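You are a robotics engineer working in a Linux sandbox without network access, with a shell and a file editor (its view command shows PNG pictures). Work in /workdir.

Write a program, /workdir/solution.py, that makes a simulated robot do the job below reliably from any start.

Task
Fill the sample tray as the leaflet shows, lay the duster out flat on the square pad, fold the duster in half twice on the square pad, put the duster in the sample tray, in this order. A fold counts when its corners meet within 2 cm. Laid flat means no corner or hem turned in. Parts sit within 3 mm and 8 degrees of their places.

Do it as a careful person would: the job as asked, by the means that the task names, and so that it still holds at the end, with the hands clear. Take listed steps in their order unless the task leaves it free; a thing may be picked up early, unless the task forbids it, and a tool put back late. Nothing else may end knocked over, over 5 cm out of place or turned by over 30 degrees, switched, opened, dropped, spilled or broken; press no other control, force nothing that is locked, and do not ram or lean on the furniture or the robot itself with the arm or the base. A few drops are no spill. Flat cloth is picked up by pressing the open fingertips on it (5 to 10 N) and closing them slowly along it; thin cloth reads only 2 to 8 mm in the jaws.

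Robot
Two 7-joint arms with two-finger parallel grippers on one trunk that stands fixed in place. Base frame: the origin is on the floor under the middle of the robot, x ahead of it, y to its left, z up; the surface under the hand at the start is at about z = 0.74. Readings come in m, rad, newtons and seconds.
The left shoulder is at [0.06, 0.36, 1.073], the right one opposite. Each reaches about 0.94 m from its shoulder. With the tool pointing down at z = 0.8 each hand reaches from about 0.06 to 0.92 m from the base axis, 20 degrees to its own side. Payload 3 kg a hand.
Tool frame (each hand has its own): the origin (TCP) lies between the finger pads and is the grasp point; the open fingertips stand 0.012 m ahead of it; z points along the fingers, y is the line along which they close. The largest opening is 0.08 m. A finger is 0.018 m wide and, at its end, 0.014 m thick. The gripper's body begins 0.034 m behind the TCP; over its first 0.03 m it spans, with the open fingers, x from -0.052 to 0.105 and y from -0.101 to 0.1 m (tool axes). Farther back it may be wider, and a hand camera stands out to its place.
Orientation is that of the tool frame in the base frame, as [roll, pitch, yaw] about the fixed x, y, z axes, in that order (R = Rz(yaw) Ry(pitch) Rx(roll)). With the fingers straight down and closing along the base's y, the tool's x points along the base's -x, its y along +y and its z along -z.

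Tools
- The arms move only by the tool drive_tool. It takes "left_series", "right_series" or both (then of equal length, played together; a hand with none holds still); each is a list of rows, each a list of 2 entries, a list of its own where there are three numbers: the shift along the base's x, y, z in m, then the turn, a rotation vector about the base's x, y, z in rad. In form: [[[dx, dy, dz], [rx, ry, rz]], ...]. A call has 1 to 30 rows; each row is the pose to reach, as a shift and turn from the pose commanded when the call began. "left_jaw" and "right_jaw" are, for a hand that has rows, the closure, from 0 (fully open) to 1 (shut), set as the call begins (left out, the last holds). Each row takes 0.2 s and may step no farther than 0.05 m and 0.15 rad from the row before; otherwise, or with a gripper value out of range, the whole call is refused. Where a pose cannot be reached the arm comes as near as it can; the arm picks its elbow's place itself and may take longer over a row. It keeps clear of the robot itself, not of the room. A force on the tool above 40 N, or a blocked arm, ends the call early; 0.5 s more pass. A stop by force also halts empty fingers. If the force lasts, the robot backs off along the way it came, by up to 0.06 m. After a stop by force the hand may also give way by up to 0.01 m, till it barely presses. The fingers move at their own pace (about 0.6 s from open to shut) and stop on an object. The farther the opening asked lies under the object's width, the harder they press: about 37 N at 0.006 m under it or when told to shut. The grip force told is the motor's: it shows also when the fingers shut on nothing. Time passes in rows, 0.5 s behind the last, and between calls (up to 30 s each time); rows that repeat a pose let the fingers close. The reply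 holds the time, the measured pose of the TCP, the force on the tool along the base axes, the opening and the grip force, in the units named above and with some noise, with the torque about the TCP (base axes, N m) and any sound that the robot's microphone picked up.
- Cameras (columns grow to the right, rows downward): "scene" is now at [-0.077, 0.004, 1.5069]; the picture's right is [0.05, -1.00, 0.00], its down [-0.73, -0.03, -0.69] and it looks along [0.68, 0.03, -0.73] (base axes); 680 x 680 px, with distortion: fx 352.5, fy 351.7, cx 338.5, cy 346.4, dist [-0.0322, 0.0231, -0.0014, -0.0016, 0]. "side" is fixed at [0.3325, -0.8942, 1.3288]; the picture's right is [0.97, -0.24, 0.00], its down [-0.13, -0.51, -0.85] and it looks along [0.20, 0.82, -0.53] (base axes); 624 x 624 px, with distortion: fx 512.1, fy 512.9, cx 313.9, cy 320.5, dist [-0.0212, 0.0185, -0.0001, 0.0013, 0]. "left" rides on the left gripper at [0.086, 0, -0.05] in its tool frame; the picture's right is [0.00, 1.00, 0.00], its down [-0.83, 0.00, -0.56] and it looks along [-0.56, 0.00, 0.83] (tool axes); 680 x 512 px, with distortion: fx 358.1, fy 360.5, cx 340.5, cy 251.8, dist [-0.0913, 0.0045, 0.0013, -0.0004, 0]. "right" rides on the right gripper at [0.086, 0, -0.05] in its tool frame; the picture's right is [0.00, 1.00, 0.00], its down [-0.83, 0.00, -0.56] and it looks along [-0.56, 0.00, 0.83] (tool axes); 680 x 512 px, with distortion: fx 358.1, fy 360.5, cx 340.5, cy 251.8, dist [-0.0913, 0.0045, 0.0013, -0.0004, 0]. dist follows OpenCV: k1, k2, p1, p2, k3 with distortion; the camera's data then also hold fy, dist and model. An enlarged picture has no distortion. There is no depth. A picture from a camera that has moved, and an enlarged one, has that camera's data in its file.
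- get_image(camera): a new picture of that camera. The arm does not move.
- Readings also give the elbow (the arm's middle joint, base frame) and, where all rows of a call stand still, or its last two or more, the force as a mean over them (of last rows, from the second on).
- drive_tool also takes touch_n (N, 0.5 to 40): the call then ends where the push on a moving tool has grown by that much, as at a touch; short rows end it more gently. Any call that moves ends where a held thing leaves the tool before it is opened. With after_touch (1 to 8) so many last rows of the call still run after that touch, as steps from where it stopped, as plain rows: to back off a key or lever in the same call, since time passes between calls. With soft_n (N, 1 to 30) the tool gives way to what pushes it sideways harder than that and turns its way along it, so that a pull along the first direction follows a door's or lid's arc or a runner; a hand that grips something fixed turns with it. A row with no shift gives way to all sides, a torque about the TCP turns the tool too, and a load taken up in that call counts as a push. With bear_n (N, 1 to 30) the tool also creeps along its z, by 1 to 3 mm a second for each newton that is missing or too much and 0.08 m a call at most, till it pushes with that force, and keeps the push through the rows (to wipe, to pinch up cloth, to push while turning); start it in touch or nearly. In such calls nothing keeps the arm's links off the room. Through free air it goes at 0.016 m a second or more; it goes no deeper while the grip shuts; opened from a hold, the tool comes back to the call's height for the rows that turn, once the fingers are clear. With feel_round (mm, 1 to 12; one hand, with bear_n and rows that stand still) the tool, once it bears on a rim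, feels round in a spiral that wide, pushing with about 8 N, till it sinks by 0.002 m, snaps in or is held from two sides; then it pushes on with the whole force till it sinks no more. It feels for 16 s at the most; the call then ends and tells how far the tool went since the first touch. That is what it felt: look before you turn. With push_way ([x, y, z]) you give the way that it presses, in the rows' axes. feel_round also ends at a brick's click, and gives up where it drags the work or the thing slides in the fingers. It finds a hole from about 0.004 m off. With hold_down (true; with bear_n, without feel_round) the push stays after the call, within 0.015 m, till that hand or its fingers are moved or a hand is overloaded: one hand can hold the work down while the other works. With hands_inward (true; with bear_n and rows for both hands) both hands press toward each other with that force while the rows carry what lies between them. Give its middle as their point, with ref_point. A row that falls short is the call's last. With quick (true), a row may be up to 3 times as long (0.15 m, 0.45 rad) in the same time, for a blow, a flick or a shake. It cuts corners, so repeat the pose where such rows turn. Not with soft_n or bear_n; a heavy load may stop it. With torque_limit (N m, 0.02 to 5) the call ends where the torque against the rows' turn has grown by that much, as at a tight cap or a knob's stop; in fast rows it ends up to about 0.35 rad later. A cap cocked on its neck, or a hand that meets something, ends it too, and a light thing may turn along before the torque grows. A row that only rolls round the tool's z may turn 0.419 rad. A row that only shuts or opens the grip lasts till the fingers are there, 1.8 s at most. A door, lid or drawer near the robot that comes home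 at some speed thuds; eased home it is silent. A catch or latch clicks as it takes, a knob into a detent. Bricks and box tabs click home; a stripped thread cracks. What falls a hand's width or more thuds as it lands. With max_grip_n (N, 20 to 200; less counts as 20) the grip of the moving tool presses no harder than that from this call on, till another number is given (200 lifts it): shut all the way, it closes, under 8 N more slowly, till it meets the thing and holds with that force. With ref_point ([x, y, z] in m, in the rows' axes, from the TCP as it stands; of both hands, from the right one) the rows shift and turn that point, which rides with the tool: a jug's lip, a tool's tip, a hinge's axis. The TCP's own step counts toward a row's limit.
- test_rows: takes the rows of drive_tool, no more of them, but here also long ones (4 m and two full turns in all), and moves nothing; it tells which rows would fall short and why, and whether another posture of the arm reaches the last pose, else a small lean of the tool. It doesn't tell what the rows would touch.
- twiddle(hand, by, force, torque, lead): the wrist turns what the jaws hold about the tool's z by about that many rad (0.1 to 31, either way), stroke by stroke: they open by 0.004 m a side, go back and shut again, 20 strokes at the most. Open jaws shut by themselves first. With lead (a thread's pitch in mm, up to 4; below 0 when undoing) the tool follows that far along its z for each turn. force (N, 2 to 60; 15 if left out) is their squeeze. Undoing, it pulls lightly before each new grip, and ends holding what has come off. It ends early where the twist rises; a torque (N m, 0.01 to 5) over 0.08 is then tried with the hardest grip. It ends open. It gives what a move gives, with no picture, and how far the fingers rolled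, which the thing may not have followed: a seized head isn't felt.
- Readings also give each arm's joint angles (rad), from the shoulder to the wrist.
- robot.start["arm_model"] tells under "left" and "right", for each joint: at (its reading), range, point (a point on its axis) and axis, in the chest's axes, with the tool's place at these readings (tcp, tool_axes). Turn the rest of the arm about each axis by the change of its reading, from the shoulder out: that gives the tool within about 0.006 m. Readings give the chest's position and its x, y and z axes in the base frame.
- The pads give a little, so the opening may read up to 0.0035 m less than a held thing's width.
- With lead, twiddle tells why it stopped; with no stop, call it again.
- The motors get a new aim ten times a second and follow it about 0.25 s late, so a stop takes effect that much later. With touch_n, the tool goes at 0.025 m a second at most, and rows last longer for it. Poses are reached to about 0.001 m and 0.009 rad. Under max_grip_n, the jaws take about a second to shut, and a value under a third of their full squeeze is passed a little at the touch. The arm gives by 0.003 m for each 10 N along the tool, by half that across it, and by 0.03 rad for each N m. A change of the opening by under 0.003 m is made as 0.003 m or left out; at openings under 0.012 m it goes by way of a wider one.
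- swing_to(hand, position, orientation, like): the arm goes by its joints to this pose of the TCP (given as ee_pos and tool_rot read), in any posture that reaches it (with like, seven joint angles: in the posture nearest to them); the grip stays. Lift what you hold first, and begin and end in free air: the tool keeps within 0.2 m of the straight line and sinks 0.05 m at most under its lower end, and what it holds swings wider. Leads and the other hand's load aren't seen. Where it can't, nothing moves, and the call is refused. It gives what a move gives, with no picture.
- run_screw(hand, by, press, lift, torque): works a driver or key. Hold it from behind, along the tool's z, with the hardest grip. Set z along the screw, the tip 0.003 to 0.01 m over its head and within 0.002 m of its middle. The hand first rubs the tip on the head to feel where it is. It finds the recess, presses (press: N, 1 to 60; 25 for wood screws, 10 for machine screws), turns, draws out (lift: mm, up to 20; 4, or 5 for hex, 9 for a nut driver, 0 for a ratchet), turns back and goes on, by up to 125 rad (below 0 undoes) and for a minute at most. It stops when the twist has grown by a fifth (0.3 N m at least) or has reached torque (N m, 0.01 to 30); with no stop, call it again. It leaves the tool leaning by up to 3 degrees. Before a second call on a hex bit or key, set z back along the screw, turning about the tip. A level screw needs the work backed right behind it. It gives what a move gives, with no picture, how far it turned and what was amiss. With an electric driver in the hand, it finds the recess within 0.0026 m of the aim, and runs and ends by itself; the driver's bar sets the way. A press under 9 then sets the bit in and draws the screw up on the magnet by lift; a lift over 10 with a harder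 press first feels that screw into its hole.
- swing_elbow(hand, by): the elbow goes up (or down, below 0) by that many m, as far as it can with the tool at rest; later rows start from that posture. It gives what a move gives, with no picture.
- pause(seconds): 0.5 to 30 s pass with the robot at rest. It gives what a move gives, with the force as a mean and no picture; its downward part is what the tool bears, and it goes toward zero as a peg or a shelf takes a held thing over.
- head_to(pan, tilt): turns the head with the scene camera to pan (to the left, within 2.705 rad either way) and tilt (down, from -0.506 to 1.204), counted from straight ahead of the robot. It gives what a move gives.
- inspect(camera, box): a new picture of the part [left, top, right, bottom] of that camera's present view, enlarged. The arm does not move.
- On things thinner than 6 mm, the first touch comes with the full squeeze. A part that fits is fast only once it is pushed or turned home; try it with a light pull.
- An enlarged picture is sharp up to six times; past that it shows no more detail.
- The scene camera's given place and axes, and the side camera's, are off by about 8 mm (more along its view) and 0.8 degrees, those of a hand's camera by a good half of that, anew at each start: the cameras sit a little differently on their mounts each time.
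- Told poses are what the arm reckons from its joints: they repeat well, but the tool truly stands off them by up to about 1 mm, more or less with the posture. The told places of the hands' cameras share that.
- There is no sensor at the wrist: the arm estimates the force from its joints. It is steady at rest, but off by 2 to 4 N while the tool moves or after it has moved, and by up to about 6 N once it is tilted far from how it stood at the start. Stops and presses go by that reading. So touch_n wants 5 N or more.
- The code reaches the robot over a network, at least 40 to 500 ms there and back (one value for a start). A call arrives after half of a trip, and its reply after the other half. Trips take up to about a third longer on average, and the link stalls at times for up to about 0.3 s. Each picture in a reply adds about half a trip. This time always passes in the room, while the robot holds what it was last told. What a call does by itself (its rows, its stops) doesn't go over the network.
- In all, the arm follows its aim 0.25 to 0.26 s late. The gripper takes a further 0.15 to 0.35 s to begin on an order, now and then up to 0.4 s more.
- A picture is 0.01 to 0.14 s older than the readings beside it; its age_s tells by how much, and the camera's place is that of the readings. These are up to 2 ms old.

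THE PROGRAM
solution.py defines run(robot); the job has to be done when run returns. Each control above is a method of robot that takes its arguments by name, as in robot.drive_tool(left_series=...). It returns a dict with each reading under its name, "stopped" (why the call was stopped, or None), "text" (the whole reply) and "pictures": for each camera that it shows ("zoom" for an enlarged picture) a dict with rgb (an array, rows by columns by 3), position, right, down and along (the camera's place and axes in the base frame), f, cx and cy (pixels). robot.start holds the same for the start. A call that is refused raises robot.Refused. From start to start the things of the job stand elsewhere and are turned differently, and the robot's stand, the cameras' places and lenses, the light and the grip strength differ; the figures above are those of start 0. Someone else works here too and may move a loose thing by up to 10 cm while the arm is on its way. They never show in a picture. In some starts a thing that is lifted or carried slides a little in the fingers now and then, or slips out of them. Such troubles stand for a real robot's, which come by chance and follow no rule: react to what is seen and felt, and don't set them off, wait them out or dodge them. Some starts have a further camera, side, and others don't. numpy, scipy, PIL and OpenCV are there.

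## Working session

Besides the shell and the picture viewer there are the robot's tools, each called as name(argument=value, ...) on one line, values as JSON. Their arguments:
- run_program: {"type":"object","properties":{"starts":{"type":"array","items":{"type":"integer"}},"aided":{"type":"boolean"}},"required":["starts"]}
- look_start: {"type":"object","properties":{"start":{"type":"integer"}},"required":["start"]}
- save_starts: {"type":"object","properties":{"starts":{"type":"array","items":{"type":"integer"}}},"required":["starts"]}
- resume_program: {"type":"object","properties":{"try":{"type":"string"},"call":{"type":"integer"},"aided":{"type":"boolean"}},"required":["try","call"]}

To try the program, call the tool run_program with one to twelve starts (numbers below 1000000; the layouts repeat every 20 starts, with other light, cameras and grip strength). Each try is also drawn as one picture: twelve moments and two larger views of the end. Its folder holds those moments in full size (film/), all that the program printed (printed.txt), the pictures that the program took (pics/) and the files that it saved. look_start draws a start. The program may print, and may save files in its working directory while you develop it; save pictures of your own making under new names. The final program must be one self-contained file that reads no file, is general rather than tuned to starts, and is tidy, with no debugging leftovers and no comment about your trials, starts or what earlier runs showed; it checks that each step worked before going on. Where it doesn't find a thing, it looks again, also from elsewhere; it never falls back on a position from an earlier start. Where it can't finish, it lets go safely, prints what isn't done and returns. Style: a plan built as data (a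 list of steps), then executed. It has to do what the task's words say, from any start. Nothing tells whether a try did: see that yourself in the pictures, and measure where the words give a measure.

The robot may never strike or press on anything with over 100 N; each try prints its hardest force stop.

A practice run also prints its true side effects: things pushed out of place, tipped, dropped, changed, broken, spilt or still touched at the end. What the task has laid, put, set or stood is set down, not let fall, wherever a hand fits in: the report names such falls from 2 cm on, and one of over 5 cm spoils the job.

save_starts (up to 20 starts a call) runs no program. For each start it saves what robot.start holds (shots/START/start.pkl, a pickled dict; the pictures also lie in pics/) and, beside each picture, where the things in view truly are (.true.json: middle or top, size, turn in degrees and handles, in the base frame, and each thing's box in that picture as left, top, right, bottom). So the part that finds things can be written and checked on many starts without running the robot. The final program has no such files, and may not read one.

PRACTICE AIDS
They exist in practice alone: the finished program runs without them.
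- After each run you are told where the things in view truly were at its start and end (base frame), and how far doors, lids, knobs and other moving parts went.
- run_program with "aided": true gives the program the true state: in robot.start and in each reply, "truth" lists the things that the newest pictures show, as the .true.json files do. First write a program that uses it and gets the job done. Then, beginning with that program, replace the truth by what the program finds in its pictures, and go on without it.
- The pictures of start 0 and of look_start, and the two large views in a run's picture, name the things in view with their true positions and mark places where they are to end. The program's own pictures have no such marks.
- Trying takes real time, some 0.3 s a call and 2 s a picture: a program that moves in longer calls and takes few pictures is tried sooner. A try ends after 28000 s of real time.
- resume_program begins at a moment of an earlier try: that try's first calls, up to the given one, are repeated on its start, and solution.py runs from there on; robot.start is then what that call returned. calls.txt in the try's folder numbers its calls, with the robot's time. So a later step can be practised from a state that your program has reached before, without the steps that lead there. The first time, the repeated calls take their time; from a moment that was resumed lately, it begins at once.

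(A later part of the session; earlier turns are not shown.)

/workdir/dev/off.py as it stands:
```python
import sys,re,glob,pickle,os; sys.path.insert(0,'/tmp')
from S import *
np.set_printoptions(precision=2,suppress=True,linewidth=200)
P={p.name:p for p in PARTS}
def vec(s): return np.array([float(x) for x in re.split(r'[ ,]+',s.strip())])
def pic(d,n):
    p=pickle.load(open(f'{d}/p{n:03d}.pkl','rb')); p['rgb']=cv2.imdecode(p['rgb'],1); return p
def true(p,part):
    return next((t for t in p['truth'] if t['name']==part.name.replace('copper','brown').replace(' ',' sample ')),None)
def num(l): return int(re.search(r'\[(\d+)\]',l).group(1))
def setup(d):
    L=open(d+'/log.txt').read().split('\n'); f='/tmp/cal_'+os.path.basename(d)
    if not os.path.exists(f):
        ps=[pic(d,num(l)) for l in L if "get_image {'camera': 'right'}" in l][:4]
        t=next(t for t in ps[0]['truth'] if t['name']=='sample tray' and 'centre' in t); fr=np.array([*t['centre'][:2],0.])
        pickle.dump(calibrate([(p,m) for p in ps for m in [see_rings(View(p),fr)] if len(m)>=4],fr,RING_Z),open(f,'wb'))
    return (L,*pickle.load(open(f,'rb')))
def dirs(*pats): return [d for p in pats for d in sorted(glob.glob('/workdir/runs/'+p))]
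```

run_program(starts=[60,61,62,63,65,67,69,70,71,73,76,78], aided=true)

```text
start 60: the program ran to its end; ended at 373 s after 214 calls; force stops 0; side effects: none; picture: runs/061_start60/film.png
truly, at the start (base frame, m): gold sample reflector middle [0.425, -0.36, 0.754], turned -36.0 degrees; white sample reflector middle [0.524, -0.363, 0.754], turned -172.0 degrees; silver sample reflector middle [0.629, -0.298, 0.754], turned -92.0 degrees; brown sample reflector middle [0.779, -0.441, 0.754], turned -75.0 degrees; black sample reflector middle [0.79, -0.361, 0.754], turned -107.0 degrees; blue sample lens middle [0.815, -0.209, 0.751], turned 6.0 degrees; pink sample lens middle [0.667, -0.404, 0.751], turned 147.0 degrees; red sample lens middle [0.707, -0.334, 0.751], turned 170.0 degrees; purple sample lens middle [0.43, -0.475, 0.751], turned 30.0 degrees; yellow sample lens middle [0.508, -0.426, 0.751], turned 78.0 degrees; green sample lens middle [0.795, -0.297, 0.751], turned 84.0 degrees; duster middle [0.693, 0.518, 0.754], its own corners [[0.64, 0.593, 0.741], [0.629, 0.509, 0.741], [0.766, 0.445, 0.742], [0.812, 0.573, 0.741]], 36% lying open; square pad top [0.6, 0.225, 0.742], turned -90.0 degrees; sample tray top [0.666, -0.11, 0.745], turned -90.0 degrees; sample tray middle [0.6, -0.11, 0.754], turned -90.0 degrees
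truly, at the end (base frame, m): gold sample reflector middle [0.425, -0.36, 0.754], turned -36.0 degrees; white sample reflector middle [0.524, -0.363, 0.754], turned -172.0 degrees; silver sample reflector middle [0.629, -0.298, 0.754], turned -92.0 degrees; brown sample reflector middle [0.779, -0.441, 0.754], turned -75.0 degrees; black sample reflector middle [0.79, -0.361, 0.754], turned -107.0 degrees; blue sample lens middle [0.815, -0.209, 0.751], turned 6.0 degrees; pink sample lens middle [0.667, -0.404, 0.751], turned 147.0 degrees; red sample lens middle [0.707, -0.334, 0.751], turned 170.0 degrees; purple sample lens middle [0.43, -0.475, 0.751], turned 30.0 degrees; yellow sample lens middle [0.508, -0.426, 0.751], turned 78.0 degrees; green sample lens middle [0.795, -0.297, 0.751], turned 84.0 degrees; duster middle [0.68, -0.134, 0.75], its own corners [[0.726, -0.066, 0.746], [0.743, -0.061, 0.748], [0.743, -0.058, 0.746], [0.725, -0.067, 0.748]], 26% lying open; square pad top [0.6, 0.225, 0.742], turned -90.0 degrees; sample tray top [0.667, -0.11, 0.745], turned -90.0 degrees

start 61: the program ran to its end; ended at 715 s after 348 calls; force stops 1, the hardest at 40 N; side effects: none; picture: runs/061_start61/film.png
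truly, at the start (base frame, m): gold sample reflector middle [0.341, -0.322, 0.754], turned -174.0 degrees; white sample reflector middle [0.451, -0.336, 0.754], turned 88.0 degrees; silver sample reflector middle [0.64, -0.442, 0.754], turned 44.0 degrees; brown sample reflector middle [0.504, -0.482, 0.754], turned 103.0 degrees; black sample reflector middle [0.69, -0.352, 0.754], turned 105.0 degrees; blue sample lens middle [0.579, -0.445, 0.751], turned -49.0 degrees; pink sample lens middle [0.525, -0.355, 0.751], turned 136.0 degrees; red sample lens middle [0.4, -0.471, 0.751], turned 146.0 degrees; purple sample lens middle [0.599, -0.296, 0.751], turned -114.0 degrees; yellow sample lens middle [0.534, -0.3, 0.751], turned -91.0 degrees; green sample lens middle [0.709, -0.179, 0.751], turned -37.0 degrees; duster middle [0.49, 0.509, 0.754], its own corners [[0.47, 0.59, 0.741], [0.414, 0.528, 0.741], [0.545, 0.42, 0.743], [0.608, 0.482, 0.741]], 36% lying open; square pad top [0.5, 0.225, 0.742], turned -90.0 degrees; sample tray top [0.567, -0.11, 0.745], turned -90.0 degrees; sample tray leaflet middle [0.85, -0.162, 0.873], turned -90.0 degrees; sample tray middle [0.5, -0.11, 0.754], turned -90.0 degrees
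truly, at the end (base frame, m): gold sample reflector middle [0.341, -0.322, 0.754], turned -174.0 degrees; white sample reflector middle [0.451, -0.336, 0.754], turned 88.0 degrees; silver sample reflector middle [0.64, -0.442, 0.754], turned 44.0 degrees; brown sample reflector middle [0.504, -0.482, 0.754], turned 103.0 degrees; black sample reflector middle [0.69, -0.352, 0.754], turned 105.0 degrees; blue sample lens middle [0.579, -0.445, 0.751], turned -49.0 degrees; pink sample lens middle [0.525, -0.355, 0.751], turned 136.0 degrees; red sample lens middle [0.4, -0.471, 0.751], turned 146.0 degrees; purple sample lens middle [0.599, -0.296, 0.751], turned -114.0 degrees; yellow sample lens middle [0.534, -0.3, 0.751], turned -91.0 degrees; green sample lens middle [0.709, -0.179, 0.751], turned -37.0 degrees; duster middle [0.572, -0.135, 0.751], its own corners [[0.636, -0.065, 0.753], [0.625, -0.075, 0.754], [0.63, -0.071, 0.746], [0.643, -0.077, 0.752]], 25% lying open; square pad top [0.5, 0.225, 0.742], turned -90.0 degrees; sample tray top [0.567, -0.11, 0.745], turned -90.0 degrees; folded blue t-shirt middle [0.548, 0.873, 0.769], turned -89.0 degrees; folded blue t-shirt middle [0.555, 0.876, 0.749], turned -91.0 degrees

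start 62: the program ran to its end; ended at 687 s after 301 calls; force stops 1, the hardest at 40 N; side effects: none; picture: runs/061_start62/film.png
truly, at the start (base frame, m): gold sample reflector middle [0.539, -0.476, 0.754], turned -7.0 degrees; white sample reflector middle [0.646, -0.527, 0.754], turned 93.0 degrees; silver sample reflector middle [0.682, -0.46, 0.754], turned 156.0 degrees; brown sample reflector middle [0.565, -0.406, 0.754], turned 7.0 degrees; black sample reflector middle [0.762, -0.51, 0.754], turned 175.0 degrees; blue sample lens middle [0.435, -0.469, 0.751], turned 5.0 degrees; pink sample lens middle [0.504, -0.555, 0.751], turned -31.0 degrees; red sample lens middle [0.651, -0.597, 0.751], turned 165.0 degrees; purple sample lens middle [0.754, -0.396, 0.751], turned -12.0 degrees; yellow sample lens middle [0.442, -0.559, 0.751], turned 164.0 degrees; green sample lens middle [0.702, -0.572, 0.751], turned 26.0 degrees; duster middle [0.624, 0.401, 0.755], its own corners [[0.551, 0.478, 0.741], [0.566, 0.385, 0.741], [0.704, 0.328, 0.742], [0.696, 0.498, 0.741]], 36% lying open; square pad top [0.55, 0.125, 0.742], turned -90.0 degrees; sample tray top [0.616, -0.21, 0.745], turned -90.0 degrees; sample tray middle [0.55, -0.21, 0.754], turned -90.0 degrees
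truly, at the end (base frame, m): gold sample reflector middle [0.539, -0.476, 0.754], turned -7.0 degrees; white sample reflector middle [0.646, -0.527, 0.754], turned 93.0 degrees; silver sample reflector middle [0.682, -0.46, 0.754], turned 156.0 degrees; brown sample reflector middle [0.565, -0.406, 0.754], turned 7.0 degrees; black sample reflector middle [0.762, -0.51, 0.754], turned 175.0 degrees; blue sample lens middle [0.435, -0.469, 0.751], turned 5.0 degrees; pink sample lens middle [0.504, -0.555, 0.751], turned -31.0 degrees; red sample lens middle [0.651, -0.597, 0.751], turned 165.0 degrees; purple sample lens middle [0.754, -0.396, 0.751], turned -12.0 degrees; yellow sample lens middle [0.442, -0.559, 0.751], turned 164.0 degrees; green sample lens middle [0.702, -0.572, 0.751], turned 26.0 degrees; duster middle [0.628, -0.221, 0.75], its own corners [[0.668, -0.149, 0.748], [0.679, -0.148, 0.748], [0.688, -0.154, 0.748], [0.679, -0.139, 0.751]], 26% lying open; square pad top [0.55, 0.125, 0.742], turned -90.0 degrees; sample tray top [0.617, -0.21, 0.745], turned -90.0 degrees; folded blue t-shirt middle [0.599, 0.773, 0.769], turned -89.0 degrees; strap box middle [0.35, 0.855, 0.751], turned -95.0 degrees

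start 63: the program ran to its end; ended at 635 s after 330 calls; force stops 0; side effects: none; picture: runs/061_start63/film.png
truly, at the start (base frame, m): gold sample reflector middle [0.486, -0.447, 0.754], turned -140.0 degrees; white sample reflector middle [0.514, -0.619, 0.754], turned 155.0 degrees; silver sample reflector middle [0.61, -0.456, 0.754], turned 102.0 degrees; brown sample reflector middle [0.707, -0.509, 0.754], turned -25.0 degrees; black sample reflector middle [0.908, -0.576, 0.754], turned -153.0 degrees; blue sample lens middle [0.523, -0.508, 0.751], turned -23.0 degrees; pink sample lens middle [0.554, -0.45, 0.751], turned -90.0 degrees; red sample lens middle [0.431, -0.515, 0.751], turned -137.0 degrees; purple sample lens middle [0.615, -0.526, 0.751], turned -101.0 degrees; yellow sample lens middle [0.789, -0.503, 0.751], turned 169.0 degrees; green sample lens middle [0.634, -0.589, 0.751], turned 126.0 degrees; duster middle [0.604, 0.394, 0.754], its own corners [[0.561, 0.469, 0.741], [0.535, 0.389, 0.741], [0.667, 0.304, 0.741], [0.645, 0.385, 0.759]], 34% lying open; square pad top [0.6, 0.075, 0.742], turned -90.0 degrees; sample tray top [0.667, -0.26, 0.745], turned -90.0 degrees; sample tray middle [0.6, -0.26, 0.754], turned -90.0 degrees
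truly, at the end (base frame, m): gold sample reflector middle [0.486, -0.447, 0.754], turned -140.0 degrees; white sample reflector middle [0.514, -0.619, 0.754], turned 155.0 degrees; silver sample reflector middle [0.61, -0.456, 0.754], turned 102.0 degrees; brown sample reflector middle [0.707, -0.509, 0.754], turned -25.0 degrees; black sample reflector middle [0.908, -0.576, 0.754], turned -153.0 degrees; blue sample lens middle [0.523, -0.508, 0.751], turned -23.0 degrees; pink sample lens middle [0.554, -0.45, 0.751], turned -90.0 degrees; red sample lens middle [0.431, -0.515, 0.751], turned -137.0 degrees; purple sample lens middle [0.615, -0.526, 0.751], turned -101.0 degrees; yellow sample lens middle [0.789, -0.503, 0.751], turned 169.0 degrees; green sample lens middle [0.634, -0.589, 0.751], turned 126.0 degrees; duster middle [0.675, -0.279, 0.754], its own corners [[0.724, -0.219, 0.746], [0.73, -0.222, 0.752], [0.742, -0.214, 0.746], [0.74, -0.22, 0.761]], 24% lying open; square pad top [0.6, 0.075, 0.742], turned -90.0 degrees; sample tray top [0.667, -0.26, 0.745], turned -90.0 degrees; strap box middle [0.4, 0.805, 0.751], turned -95.0 degrees; folded blue t-shirt middle [0.648, 0.723, 0.769], turned -89.0 degrees

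start 65: the program ran to its end; ended at 677 s after 331 calls; force stops 3, the hardest at 40 N; side effects: st cloth is still touched; picture: runs/061_start65/film.png
truly, at the start (base frame, m): gold sample reflector middle [0.662, -0.368, 0.754], turned -24.0 degrees; white sample reflector middle [0.563, -0.459, 0.754], turned 171.0 degrees; silver sample reflector middle [0.473, -0.375, 0.754], turned 46.0 degrees; brown sample reflector middle [0.493, -0.476, 0.754], turned -20.0 degrees; black sample reflector middle [0.553, -0.37, 0.754], turned -75.0 degrees; blue sample lens middle [0.527, -0.556, 0.751], turned 13.0 degrees; pink sample lens middle [0.312, -0.359, 0.751], turned 172.0 degrees; red sample lens middle [0.409, -0.382, 0.751], turned -80.0 degrees; purple sample lens middle [0.414, -0.431, 0.751], turned 4.0 degrees; yellow sample lens middle [0.585, -0.535, 0.751], turned -35.0 degrees; green sample lens middle [0.732, -0.387, 0.751], turned -2.0 degrees; duster middle [0.439, 0.455, 0.754], its own corners [[0.385, 0.525, 0.741], [0.364, 0.448, 0.741], [0.515, 0.386, 0.741], [0.49, 0.529, 0.741]], 39% lying open; square pad top [0.45, 0.175, 0.742], turned -90.0 degrees; sample tray top [0.516, -0.16, 0.745], turned -90.0 degrees; sample tray middle [0.45, -0.16, 0.754], turned -90.0 degrees; sample tray leaflet middle [0.78, -0.095, 0.873], turned -102.0 degrees
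truly, at the end (base frame, m): gold sample reflector middle [0.662, -0.368, 0.754], turned -24.0 degrees; white sample reflector middle [0.563, -0.459, 0.754], turned 171.0 degrees; silver sample reflector middle [0.473, -0.375, 0.754], turned 46.0 degrees; brown sample reflector middle [0.493, -0.476, 0.754], turned -20.0 degrees; black sample reflector middle [0.553, -0.37, 0.754], turned -75.0 degrees; blue sample lens middle [0.527, -0.556, 0.751], turned 13.0 degrees; pink sample lens middle [0.312, -0.359, 0.751], turned 172.0 degrees; red sample lens middle [0.409, -0.382, 0.751], turned -80.0 degrees; purple sample lens middle [0.414, -0.431, 0.751], turned 4.0 degrees; yellow sample lens middle [0.585, -0.535, 0.751], turned -35.0 degrees; green sample lens middle [0.732, -0.387, 0.751], turned -2.0 degrees; duster middle [0.512, 0.166, 0.748], its own corners [[0.615, 0.3, 0.762], [0.387, 0.268, 0.743], [0.397, 0.028, 0.748], [0.621, 0.06, 0.777]], 83% lying open; square pad top [0.45, 0.175, 0.742], turned -90.0 degrees; sample tray top [0.516, -0.16, 0.745], turned -90.0 degrees; sample tray leaflet middle [0.78, -0.095, 0.873], turned -102.0 degrees; sample tray middle [0.45, -0.16, 0.754], turned -90.0 degrees
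EXC ^^^^^^^^^^^^^^
  File "solution.py", line 216, in call
    reply = getattr(self.robot, control)(**arguments)
  File "solution.py", line 1804, in g
    if time.time()-_T0>CAP: raise SystemError('real time cap')
                            ^^^^^^^^^^^^^^^^^^^^^^^^^^^^^^^^^^
SystemError: real time cap

start 67: the program ran to its end; ended at 382 s after 191 calls; force stops 0; side effects: none; picture: runs/061_start67/film.png
truly, at the start (base frame, m): gold sample reflector middle [0.659, -0.483, 0.754], turned -38.0 degrees; white sample reflector middle [0.581, -0.412, 0.754], turned -178.0 degrees; silver sample reflector middle [0.67, -0.411, 0.754], turned 2.0 degrees; brown sample reflector middle [0.752, -0.504, 0.754], turned -116.0 degrees; black sample reflector middle [0.772, -0.576, 0.754], turned 33.0 degrees; blue sample lens middle [0.861, -0.372, 0.751], turned -32.0 degrees; pink sample lens middle [0.536, -0.612, 0.751], turned 116.0 degrees; red sample lens middle [0.488, -0.448, 0.751], turned 12.0 degrees; purple sample lens middle [0.726, -0.4, 0.751], turned 127.0 degrees; yellow sample lens middle [0.526, -0.539, 0.751], turned 51.0 degrees; green sample lens middle [0.822, -0.47, 0.751], turned -4.0 degrees; duster middle [0.685, 0.425, 0.755], its own corners [[0.637, 0.495, 0.741], [0.615, 0.421, 0.741], [0.773, 0.329, 0.741], [0.798, 0.502, 0.742]], 45% lying open; square pad top [0.65, 0.125, 0.742], turned -90.0 degrees; sample tray top [0.717, -0.21, 0.745], turned -90.0 degrees; sample tray middle [0.65, -0.21, 0.754], turned -90.0 degrees
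truly, at the end (base frame, m): gold sample reflector middle [0.659, -0.483, 0.754], turned -38.0 degrees; white sample reflector middle [0.581, -0.412, 0.754], turned -178.0 degrees; silver sample reflector middle [0.67, -0.411, 0.754], turned 2.0 degrees; brown sample reflector middle [0.752, -0.504, 0.754], turned -116.0 degrees; black sample reflector middle [0.772, -0.576, 0.754], turned 33.0 degrees; blue sample lens middle [0.861, -0.372, 0.751], turned -32.0 degrees; pink sample lens middle [0.536, -0.612, 0.751], turned 116.0 degrees; red sample lens middle [0.488, -0.448, 0.751], turned 12.0 degrees; purple sample lens middle [0.726, -0.4, 0.751], turned 127.0 degrees; yellow sample lens middle [0.526, -0.539, 0.751], turned 51.0 degrees; green sample lens middle [0.822, -0.47, 0.751], turned -4.0 degrees; duster middle [0.727, -0.221, 0.75], its own corners [[0.783, -0.15, 0.748], [0.78, -0.144, 0.747], [0.772, -0.148, 0.749], [0.77, -0.161, 0.748]], 26% lying open; square pad top [0.65, 0.125, 0.742], turned -90.0 degrees; sample tray top [0.717, -0.21, 0.745], turned -90.0 degrees; strap box middle [0.45, 0.855, 0.751], turned -95.0 degrees; folded blue t-shirt middle [0.698, 0.773, 0.769], turned -89.0 degrees

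start 69: the program ran to its end; ended at 858 s after 452 calls; force stops 1, the hardest at 40 N; side effects: st cloth is still touched; picture: runs/061_start69/film.png
truly, at the start (base frame, m): gold sample reflector middle [0.403, -0.516, 0.754], turned 93.0 degrees; white sample reflector middle [0.588, -0.691, 0.754], turned 176.0 degrees; silver sample reflector middle [0.64, -0.62, 0.754], turned -170.0 degrees; brown sample reflector middle [0.352, -0.6, 0.754], turned -20.0 degrees; black sample reflector middle [0.592, -0.52, 0.754], turned -40.0 degrees; blue sample lens middle [0.444, -0.597, 0.751], turned -105.0 degrees; pink sample lens middle [0.464, -0.529, 0.751], turned -118.0 degrees; red sample lens middle [0.425, -0.712, 0.751], turned 39.0 degrees; purple sample lens middle [0.662, -0.501, 0.751], turned 139.0 degrees; yellow sample lens middle [0.525, -0.718, 0.751], turned -156.0 degrees; green sample lens middle [0.677, -0.557, 0.751], turned 18.0 degrees; duster middle [0.541, 0.327, 0.756], its own corners [[0.516, 0.395, 0.741], [0.475, 0.328, 0.742], [0.597, 0.248, 0.741], [0.651, 0.41, 0.745]], 37% lying open; square pad top [0.5, 0.025, 0.742], turned -90.0 degrees; sample tray top [0.567, -0.31, 0.745], turned -90.0 degrees; sample tray middle [0.5, -0.31, 0.754], turned -90.0 degrees
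truly, at the end (base frame, m): gold sample reflector middle [0.403, -0.516, 0.754], turned 93.0 degrees; white sample reflector middle [0.588, -0.691, 0.754], turned 176.0 degrees; silver sample reflector middle [0.64, -0.62, 0.754], turned -170.0 degrees; brown sample reflector middle [0.352, -0.6, 0.754], turned -20.0 degrees; black sample reflector middle [0.592, -0.52, 0.754], turned -40.0 degrees; blue sample lens middle [0.444, -0.597, 0.751], turned -105.0 degrees; pink sample lens middle [0.464, -0.529, 0.751], turned -118.0 degrees; red sample lens middle [0.425, -0.712, 0.751], turned 39.0 degrees; purple sample lens middle [0.662, -0.501, 0.751], turned 139.0 degrees; yellow sample lens middle [0.525, -0.718, 0.751], turned -156.0 degrees; green sample lens middle [0.677, -0.557, 0.751], turned 18.0 degrees; duster middle [0.389, 0.204, 0.967], its own corners [[0.318, 0.059, 1.003], [0.412, 0.261, 0.874], [0.436, 0.274, 0.879], [0.325, 0.071, 0.994]], 16% lying open; square pad top [0.5, 0.025, 0.742], turned -90.0 degrees; sample tray top [0.567, -0.31, 0.745], turned -90.0 degrees
EXC ^^^^^^^^^^^^^^
  File "solution.py", line 216, in call
    reply = getattr(self.robot, control)(**arguments)
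  File "solution.py", line 1804, in g
    if time.time()-_T0>CAP: raise SystemError('real time cap')
                            ^^^^^^^^^^^^^^^^^^^^^^^^^^^^^^^^^^
SystemError: real time cap

start 70: the program ran to its end; ended at 660 s after 306 calls; force stops 0; side effects: st cloth is still touched; picture: runs/061_start70/film.png
truly, at the start (base frame, m): gold sample reflector middle [0.471, -0.571, 0.754], turned 68.0 degrees; white sample reflector middle [0.452, -0.386, 0.754], turned -6.0 degrees; silver sample reflector middle [0.486, -0.483, 0.754], turned -15.0 degrees; brown sample reflector middle [0.573, -0.569, 0.754], turned -80.0 degrees; black sample reflector middle [0.526, -0.41, 0.754], turned 75.0 degrees; blue sample lens middle [0.393, -0.5, 0.751], turned -168.0 degrees; pink sample lens middle [0.712, -0.486, 0.751], turned -154.0 degrees; red sample lens middle [0.284, -0.575, 0.751], turned 152.0 degrees; purple sample lens middle [0.621, -0.484, 0.751], turned -177.0 degrees; yellow sample lens middle [0.309, -0.458, 0.751], turned -21.0 degrees; green sample lens middle [0.378, -0.438, 0.751], turned 17.0 degrees; duster middle [0.503, 0.403, 0.757], its own corners [[0.461, 0.494, 0.741], [0.445, 0.395, 0.741], [0.584, 0.317, 0.741], [0.595, 0.478, 0.741]], 35% lying open; square pad top [0.45, 0.125, 0.742], turned -90.0 degrees; sample tray top [0.517, -0.21, 0.745], turned -90.0 degrees; sample tray middle [0.45, -0.21, 0.754], turned -90.0 degrees
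truly, at the end (base frame, m): gold sample reflector middle [0.471, -0.571, 0.754], turned 68.0 degrees; white sample reflector middle [0.452, -0.386, 0.754], turned -6.0 degrees; silver sample reflector middle [0.486, -0.483, 0.754], turned -15.0 degrees; brown sample reflector middle [0.573, -0.569, 0.754], turned -80.0 degrees; black sample reflector middle [0.526, -0.41, 0.754], turned 75.0 degrees; blue sample lens middle [0.393, -0.5, 0.751], turned -168.0 degrees; red sample lens middle [0.284, -0.575, 0.751], turned 152.0 degrees; purple sample lens middle [0.621, -0.484, 0.751], turned -177.0 degrees; yellow sample lens middle [0.309, -0.458, 0.751], turned -21.0 degrees; green sample lens middle [0.378, -0.438, 0.751], turned 17.0 degrees; duster middle [0.417, 0.393, 0.759], its own corners [[0.437, 0.294, 0.769], [0.43, 0.455, 0.768], [0.445, 0.312, 0.75], [0.43, 0.471, 0.751]], 19% lying open; square pad top [0.45, 0.125, 0.742], turned -90.0 degrees; sample tray top [0.517, -0.21, 0.745], turned -90.0 degrees; folded blue t-shirt middle [0.498, 0.773, 0.769], turned -89.0 degrees; folded blue t-shirt middle [0.505, 0.776, 0.749], turned -91.0 degrees
EXC ^^^^^^^^^^^^^^
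  File "solution.py", line 216, in call
    reply = getattr(self.robot, control)(**arguments)
  File "solution.py", line 1804, in g
    if time.time()-_T0>CAP: raise SystemError('real time cap')
                            ^^^^^^^^^^^^^^^^^^^^^^^^^^^^^^^^^^
SystemError: real time cap

start 71: the program ran to its end; ended at 386 s after 206 calls; force stops 0; side effects: none; picture: runs/061_start71/film.png
truly, at the start (base frame, m): gold sample reflector middle [0.49, -0.545, 0.754], turned 99.0 degrees; white sample reflector middle [0.678, -0.72, 0.754], turned 157.0 degrees; silver sample reflector middle [0.561, -0.74, 0.754], turned 34.0 degrees; brown sample reflector middle [0.769, -0.7, 0.754], turned -94.0 degrees; black sample reflector middle [0.641, -0.634, 0.754], turned -49.0 degrees; blue sample lens middle [0.528, -0.605, 0.751], turned 145.0 degrees; pink sample lens middle [0.433, -0.588, 0.751], turned 96.0 degrees; red sample lens middle [0.449, -0.643, 0.751], turned 15.0 degrees; purple sample lens middle [0.622, -0.568, 0.751], turned 154.0 degrees; yellow sample lens middle [0.7, -0.64, 0.751], turned -108.0 degrees; green sample lens middle [0.455, -0.699, 0.751], turned -101.0 degrees; duster middle [0.574, 0.249, 0.753], its own corners [[0.523, 0.324, 0.741], [0.504, 0.244, 0.741], [0.651, 0.176, 0.741], [0.681, 0.311, 0.741]], 39% lying open; square pad top [0.6, -0.025, 0.742], turned -90.0 degrees; sample tray top [0.667, -0.36, 0.745], turned -90.0 degrees
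truly, at the end (base frame, m): gold sample reflector middle [0.49, -0.545, 0.754], turned 99.0 degrees; white sample reflector middle [0.678, -0.72, 0.754], turned 157.0 degrees; silver sample reflector middle [0.561, -0.74, 0.754], turned 34.0 degrees; brown sample reflector middle [0.769, -0.7, 0.754], turned -94.0 degrees; black sample reflector middle [0.641, -0.634, 0.754], turned -49.0 degrees; blue sample lens middle [0.528, -0.605, 0.751], turned 145.0 degrees; pink sample lens middle [0.433, -0.588, 0.751], turned 96.0 degrees; red sample lens middle [0.449, -0.643, 0.751], turned 15.0 degrees; purple sample lens middle [0.622, -0.568, 0.751], turned 154.0 degrees; yellow sample lens middle [0.7, -0.64, 0.751], turned -108.0 degrees; green sample lens middle [0.455, -0.699, 0.751], turned -101.0 degrees; duster middle [0.673, -0.37, 0.751], its own corners [[0.727, -0.298, 0.751], [0.726, -0.299, 0.753], [0.721, -0.289, 0.754], [0.722, -0.301, 0.75]], 26% lying open; square pad top [0.6, -0.025, 0.742], turned -90.0 degrees; sample tray top [0.667, -0.36, 0.745], turned -90.0 degrees; strap box middle [0.4, 0.705, 0.751], turned -95.0 degrees; red tub middle [0.4, 0.792, 0.758], turned -90.0 degrees

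start 73: the program ran to its end; ended at 544 s after 291 calls; force stops 0; side effects: none; picture: runs/061_start73/film.png
truly, at the start (base frame, m): gold sample reflector middle [0.465, -0.304, 0.754], turned 103.0 degrees; white sample reflector middle [0.679, -0.359, 0.754], turned -10.0 degrees; silver sample reflector middle [0.539, -0.424, 0.754], turned -81.0 degrees; brown sample reflector middle [0.734, -0.429, 0.754], turned 148.0 degrees; black sample reflector middle [0.632, -0.454, 0.754], turned 172.0 degrees; blue sample lens middle [0.423, -0.377, 0.751], turned 22.0 degrees; pink sample lens middle [0.527, -0.485, 0.751], turned 3.0 degrees; red sample lens middle [0.43, -0.483, 0.751], turned -92.0 degrees; purple sample lens middle [0.815, -0.26, 0.751], turned 72.0 degrees; yellow sample lens middle [0.745, -0.353, 0.751], turned -120.0 degrees; green sample lens middle [0.537, -0.306, 0.751], turned -25.0 degrees; duster middle [0.65, 0.514, 0.756], its own corners [[0.545, 0.549, 0.741], [0.579, 0.503, 0.741], [0.739, 0.455, 0.741], [0.69, 0.639, 0.741]], 40% lying open; square pad top [0.6, 0.225, 0.742], turned -90.0 degrees; sample tray top [0.667, -0.11, 0.745], turned -90.0 degrees; sample tray middle [0.6, -0.11, 0.754], turned -90.0 degrees
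truly, at the end (base frame, m): gold sample reflector middle [0.465, -0.304, 0.754], turned 103.0 degrees; white sample reflector middle [0.679, -0.359, 0.754], turned -10.0 degrees; silver sample reflector middle [0.539, -0.424, 0.754], turned -81.0 degrees; brown sample reflector middle [0.734, -0.429, 0.754], turned 148.0 degrees; black sample reflector middle [0.632, -0.454, 0.754], turned 172.0 degrees; blue sample lens middle [0.423, -0.377, 0.751], turned 22.0 degrees; pink sample lens middle [0.527, -0.485, 0.751], turned 3.0 degrees; red sample lens middle [0.43, -0.483, 0.751], turned -92.0 degrees; purple sample lens middle [0.815, -0.26, 0.751], turned 72.0 degrees; yellow sample lens middle [0.745, -0.353, 0.751], turned -120.0 degrees; green sample lens middle [0.537, -0.306, 0.751], turned -25.0 degrees; duster middle [0.664, -0.104, 0.75], its own corners [[0.709, -0.027, 0.755], [0.7, -0.027, 0.749], [0.699, -0.026, 0.75], [0.707, -0.018, 0.755]], 27% lying open; square pad top [0.6, 0.225, 0.742], turned -90.0 degrees; sample tray top [0.667, -0.11, 0.745], turned -90.0 degrees

start 76: the program ran to its end; ended at 401 s after 193 calls; force stops 0; side effects: none; picture: runs/061_start76/film.png
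truly, at the start (base frame, m): gold sample reflector middle [0.388, -0.466, 0.754], turned -158.0 degrees; white sample reflector middle [0.498, -0.457, 0.754], turned 97.0 degrees; silver sample reflector middle [0.441, -0.605, 0.754], turned 123.0 degrees; brown sample reflector middle [0.752, -0.435, 0.754], turned 164.0 degrees; black sample reflector middle [0.529, -0.636, 0.754], turned -19.0 degrees; blue sample lens middle [0.451, -0.515, 0.751], turned -108.0 degrees; pink sample lens middle [0.656, -0.464, 0.751], turned -37.0 degrees; red sample lens middle [0.618, -0.606, 0.751], turned -51.0 degrees; purple sample lens middle [0.554, -0.491, 0.751], turned -179.0 degrees; yellow sample lens middle [0.776, -0.488, 0.751], turned 3.0 degrees; green sample lens middle [0.79, -0.549, 0.751], turned -151.0 degrees; duster middle [0.636, 0.357, 0.753], its own corners [[0.561, 0.407, 0.741], [0.57, 0.332, 0.741], [0.725, 0.305, 0.741], [0.746, 0.436, 0.741]], 36% lying open; square pad top [0.55, 0.075, 0.742], turned -90.0 degrees; sample tray top [0.617, -0.26, 0.745], turned -90.0 degrees; sample tray middle [0.55, -0.26, 0.754], turned -90.0 degrees
truly, at the end (base frame, m): gold sample reflector middle [0.388, -0.466, 0.754], turned -158.0 degrees; white sample reflector middle [0.498, -0.457, 0.754], turned 97.0 degrees; silver sample reflector middle [0.441, -0.605, 0.754], turned 123.0 degrees; brown sample reflector middle [0.752, -0.435, 0.754], turned 164.0 degrees; black sample reflector middle [0.529, -0.636, 0.754], turned -19.0 degrees; blue sample lens middle [0.451, -0.515, 0.751], turned -108.0 degrees; pink sample lens middle [0.656, -0.464, 0.751], turned -37.0 degrees; red sample lens middle [0.618, -0.606, 0.751], turned -51.0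 degrees; purple sample lens middle [0.554, -0.491, 0.751], turned -179.0 degrees; yellow sample lens middle [0.776, -0.488, 0.751], turned 3.0 degrees; green sample lens middle [0.79, -0.549, 0.751], turned -151.0 degrees; duster middle [0.627, -0.282, 0.753], its own corners [[0.668, -0.208, 0.75], [0.707, -0.247, 0.751], [0.694, -0.217, 0.759], [0.688, -0.217, 0.749]], 24% lying open; square pad top [0.55, 0.075, 0.742], turned -90.0 degrees; sample tray top [0.617, -0.26, 0.745], turned -90.0 degrees; strap box middle [0.35, 0.805, 0.751], turned -95.0 degrees; folded blue t-shirt middle [0.598, 0.723, 0.769], turned -89.0 degrees

start 78: the program ran to its end; ended at 828 s after 361 calls; force stops 0; side effects: st cloth is still touched; picture: runs/061_start78/film.png
truly, at the start (base frame, m): gold sample reflector middle [0.439, -0.37, 0.754], turned -171.0 degrees; white sample reflector middle [0.654, -0.461, 0.754], turned -2.0 degrees; silver sample reflector middle [0.748, -0.429, 0.754], turned 1.0 degrees; brown sample reflector middle [0.443, -0.453, 0.754], turned -119.0 degrees; black sample reflector middle [0.84, -0.473, 0.754], turned 156.0 degrees; blue sample lens middle [0.703, -0.335, 0.751], turned -85.0 degrees; pink sample lens middle [0.446, -0.524, 0.751], turned 167.0 degrees; red sample lens middle [0.695, -0.402, 0.751], turned -179.0 degrees; purple sample lens middle [0.586, -0.501, 0.751], turned -89.0 degrees; yellow sample lens middle [0.623, -0.348, 0.751], turned 114.0 degrees; green sample lens middle [0.761, -0.48, 0.751], turned 8.0 degrees; duster middle [0.561, 0.469, 0.754], its own corners [[0.496, 0.54, 0.741], [0.491, 0.46, 0.741], [0.647, 0.394, 0.742], [0.665, 0.535, 0.742]], 40% lying open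; square pad top [0.6, 0.175, 0.742], turned -90.0 degrees; sample tray top [0.667, -0.16, 0.745], turned -90.0 degrees; sample tray middle [0.6, -0.16, 0.754], turned -90.0 degrees
truly, at the end (base frame, m): gold sample reflector middle [0.439, -0.37, 0.754], turned -171.0 degrees; white sample reflector middle [0.654, -0.461, 0.754], turned -2.0 degrees; silver sample reflector middle [0.748, -0.429, 0.754], turned 1.0 degrees; brown sample reflector middle [0.443, -0.453, 0.754], turned -119.0 degrees; black sample reflector middle [0.84, -0.473, 0.754], turned 156.0 degrees; blue sample lens middle [0.703, -0.335, 0.751], turned -85.0 degrees; pink sample lens middle [0.446, -0.524, 0.751], turned 167.0 degrees; red sample lens middle [0.695, -0.402, 0.751], turned -179.0 degrees; purple sample lens middle [0.586, -0.501, 0.751], turned -89.0 degrees; yellow sample lens middle [0.623, -0.348, 0.751], turned 114.0 degrees; green sample lens middle [0.761, -0.48, 0.751], turned 8.0 degrees; duster middle [0.572, 0.18, 0.745], its own corners [[0.445, 0.049, 0.759], [0.445, 0.306, 0.761], [0.699, 0.313, 0.756], [0.677, 0.074, 0.752]], 96% lying open; square pad top [0.6, 0.175, 0.742], turned -90.0 degrees; sample tray top [0.667, -0.16, 0.745], turned -90.0 degrees; sample tray middle [0.6, -0.16, 0.754], turned -90.0 degrees
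EXC ^^^^^^^^^^^^^^
  File "solution.py", line 216, in call
    reply = getattr(self.robot, control)(**arguments)
  File "solution.py", line 1804, in g
    if time.time()-_T0>CAP: raise SystemError('real time cap')
                            ^^^^^^^^^^^^^^^^^^^^^^^^^^^^^^^^^^
SystemError: real time cap
```

```bash
cd /workdir; cat > dev/sum.sh <<'EOF'
#!/bin/bash
cd /workdir; for d in runs/$1*; do echo "== ${d#runs/} real $(grep ^real $d/log.txt | cut -c6-9) trails $(grep -c 'DO trail' $d/log.txt) lays $(grep -c 'DO lay' $d/log.txt) smooth $(grep -cE 'DO (comb|brush|iron)' $d/log.txt) swings $(grep -c swing_to $d/log.txt)" $(grep -E "^STEP (lay|fold|put)" $d/log.txt | sed -E 's/STEP (lay|fold|put).* ([0-9]+)/\1\2/'); grep -E "Could not|Laying the|Error|NOTE (no room|clings)" $d/log.txt | sort | uniq -c | cut -c4-130; done
EOF
chmod +x dev/sum.sh; dev/sum.sh 061; cd dev; python f1.py '061*'
```

```text
== 061_start60 real 1134 trails 1 lays 1 smooth 2 swings 4 lay23 fold112 fold145 put176
== 061_start61 real 1770 trails 2 lays 3 smooth 6 swings 10 lay23 fold246 fold279 put310
   1   NOTE clings left 0.05333333333333334
== 061_start62 real 1929 trails 4 lays 2 smooth 2 swings 8 lay22 fold199 fold232 put263
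   1   NOTE clings left 0.044444444444444446
== 061_start63 real 1844 trails 3 lays 3 smooth 4 swings 7 lay23 fold230 fold263 put292
   1 Laying the duster out: the pinch did not take the cloth
== 061_start65 real 2311 trails 11 lays 3 smooth 0 swings 7 lay22
   1     if time.time()-_T0>CAP: raise SystemError('real time cap')
   1 Laying the duster out: the duster cannot be pinched where it lies
   4 Laying the duster out: the hands cannot get down to the duster
   1 Laying the duster out: the pinch did not take the cloth
   1 SystemError: real time cap
== 061_start67 real 985. trails 1 lays 1 smooth 1 swings 4 lay23 fold91 fold124 put153
== 061_start69 real 2303 trails 4 lays 4 smooth 9 swings 7 lay22 fold194 fold227 lay253 fold390 lay417
   1     if time.time()-_T0>CAP: raise SystemError('real time cap')
   1   NOTE clings left 0.035555555555555556
   1 Could not fold the duster in half again: the corners do not meet.
   1 Could not fold the duster in half: the corners do not meet.
   1 Laying the duster out: the hands cannot get down to the duster
   1 SystemError: real time cap
== 061_start70 real 2303 trails 10 lays 3 smooth 0 swings 11 lay22
   1     if time.time()-_T0>CAP: raise SystemError('real time cap')
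   5 Laying the duster out: the hands cannot get down to the duster
   1 SystemError: real time cap
== 061_start71 real 982. trails 1 lays 1 smooth 2 swings 6 lay23 fold103 fold139 put168
   1   NOTE clings left 0.12444444444444444
== 061_start73 real 1363 trails 3 lays 1 smooth 5 swings 4 lay23 fold191 fold224 put253
   2 Laying the duster out: the pinch did not take the cloth
== 061_start76 real 1139 trails 1 lays 1 smooth 1 swings 5 lay22 fold89 fold124 put155
== 061_start78 real 2300 trails 6 lays 7 smooth 5 swings 9 lay23
   1     if time.time()-_T0>CAP: raise SystemError('real time cap')
   1 Laying the duster out: the hands cannot get down to the duster
   1 SystemError: real time cap
60 R z0 10/14 grip (12,46) o 27 est (3,4) hand (-20,44) opened (3,4,3) swept (2,3,2) END (1,3,2) z15 rest moved (2,0)
60 L z0 7/13 grip (13,43) o 27 est (1,2) hand (-19,42) opened (0,3,1) swept (1,0,2) END (0,0,1) z6 rest moved (3,-1)
61 R z0 9/10 grip (13,49) o 19 est (1,1) hand (-21,44) opened (-24,10,32) swept (14,1,4) END (14,1,6) z14 rest moved (1,0)
61 L z0 3/3 grip (13,45) o 26 est (-7,-1) hand (-22,46) opened (-28,11,25) swept (2,10,18) END (-2,7,16) z19 rest moved (0,0)
62 R z0 3/10 grip (10,45) o 27 est (3,2) hand (-19,41) opened (-9,0,12) swept (-3,1,10) END (-4,-1,9) z16 rest moved (1,0)
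62 L z0 13/14 grip (6,46) o 2 est (2,2) hand (-22,41) opened (-7,2,1) swept (-9,-1,-8) END (-8,-1,-9) z4 rest moved (6,1)
63 R z0 6/6 grip (15,44) o 22 est (-3,0) hand (-22,42) opened (-19,-2,22) swept (7,-1,17) END (-1,-1,18) z21 rest moved (2,-1)
63 L z0 4/3 grip (11,46) o 22 est (-4,1) hand (-20,44) opened (-6,5,15) swept (3,5,11) END (-1,4,14) z17 rest moved (1,1)
67 R z0 3/15 grip (12,46) o 25 est (6,4) hand (-26,46) opened (-28,14,24) swept (4,8,7) END (2,7,5) z15 rest moved (9,0)
67 L z0 9/15 grip (11,44) o 28 est (3,-4) hand (-18,33) opened (2,-6,5) swept (2,-7,4) END (2,-11,2) z10 rest moved (7,2)
69 R z0 4/11 grip (12,47) o 29 est (0,1) hand (-21,45) opened (0,3,1) swept (9,1,3) END (8,1,4) z12 rest moved (4,1)
69 L z0 3/13 grip (9,45) o 24 est (2,5) hand (-23,42) opened (-18,2,16) swept (-1,2,18) END (2,2,13) z16 rest moved (4,0)
69 R z0 3/4 grip (13,45) o 25 est (-3,0) hand (-25,43) opened (-8,7,17) swept (5,5,11) END (3,5,13) z17 rest moved (3,0)
69 L z0 3/8 grip (13,46) o 27 est (-1,3) hand (-23,43) opened (-12,0,22) swept (16,2,6) END (16,3,5) z9 rest moved (1,0)
71 R z0 6/13 grip (13,45) o 26 est (7,4) hand (-24,40) opened (-3,4,2) swept (-2,3,1) END (-1,3,2) z14 rest moved (3,1)
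71 L z0 4/15 grip (11,45) o 23 est (2,3) hand (-22,42) opened (-5,-1,3) swept (-4,-3,-1) END (-3,-3,-1) z11 rest moved (4,0)
73 R z0 6/10 grip (14,48) o 26 est (-2,1) hand (-21,42) opened (2,5,13) swept (4,0,2) END (4,2,6) z12 rest moved (3,1)
73 L z0 3/17 grip (11,46) o 2 est (7,4) hand (-18,37) opened (-1,-3,3) swept (-1,-2,3) END (-1,-2,2) z15 rest moved (5,-2)
76 R z0 13/9 grip (13,44) o 27 est (0,3) hand (-20,42) opened (-2,-3,-1) swept (-2,-5,-1) END (-2,-5,-1) z3 rest moved (1,-2)
76 L z0 5/10 grip (15,43) o 27 est (1,4) hand (-18,43) opened (-23,13,18) swept (18,10,5) END (17,10,5) z11 rest moved (3,0)
```

```bash
cd /workdir; wc -l src/*.py; ls; ls dev | head -100
```

```text
  292 src/a_base.py
   77 src/b_see.py
  183 src/c_things.py
  122 src/d_survey.py
  353 src/e_parts.py
  189 src/f_shape.py
  367 src/g_cloth.py
  150 src/h_fold.py
   54 src/i_plan.py
 1787 total
dev
pics
runs
shots
solution.py
src
start0
view
cal0.pkl
cal11.pkl
cal13.pkl
cal18.pkl
cal3.pkl
cal5.pkl
cal7.pkl
cal9.pkl
calL0.pkl
calL11.pkl
calL13.pkl
calL18.pkl
calL3.pkl
calL5.pkl
calL7.pkl
calL9.pkl
calR0.pkl
calR11.pkl
calR13.pkl
calR18.pkl
calR3.pkl
calR5.pkl
calR7.pkl
calR9.pkl
ctx.py
ctxlog.sh
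devlib.py
e1.py
e10.py
e11.py
e12.py
e14.py
e2.py
e3.py
e4.py
e5.py
e6.py
e7.py
e8.py
e9.py
ed.py
ends.py
f1.py
g_old.py
geo1.py
geo2.py
h_old.py
h_ridge.py
inhand.py
l.sh
last.sh
ld.py
lib0.py
lib1.py
looks.py
mk.sh
mont.py
moved.py
off.py
pickerr.py
pics.py
rel.py
rs.sh
seq.py
sheet.py
show.sh
src_0130
sum.sh
summ.py
t1.py
t10.py
t11.py
t2.py
t3.py
t4.py
t5.py
t6.py
t7.py
t8.py
t9.py
x.py
x13.py
x13b.py
xlib.py
zoomc.py
zs.py
```

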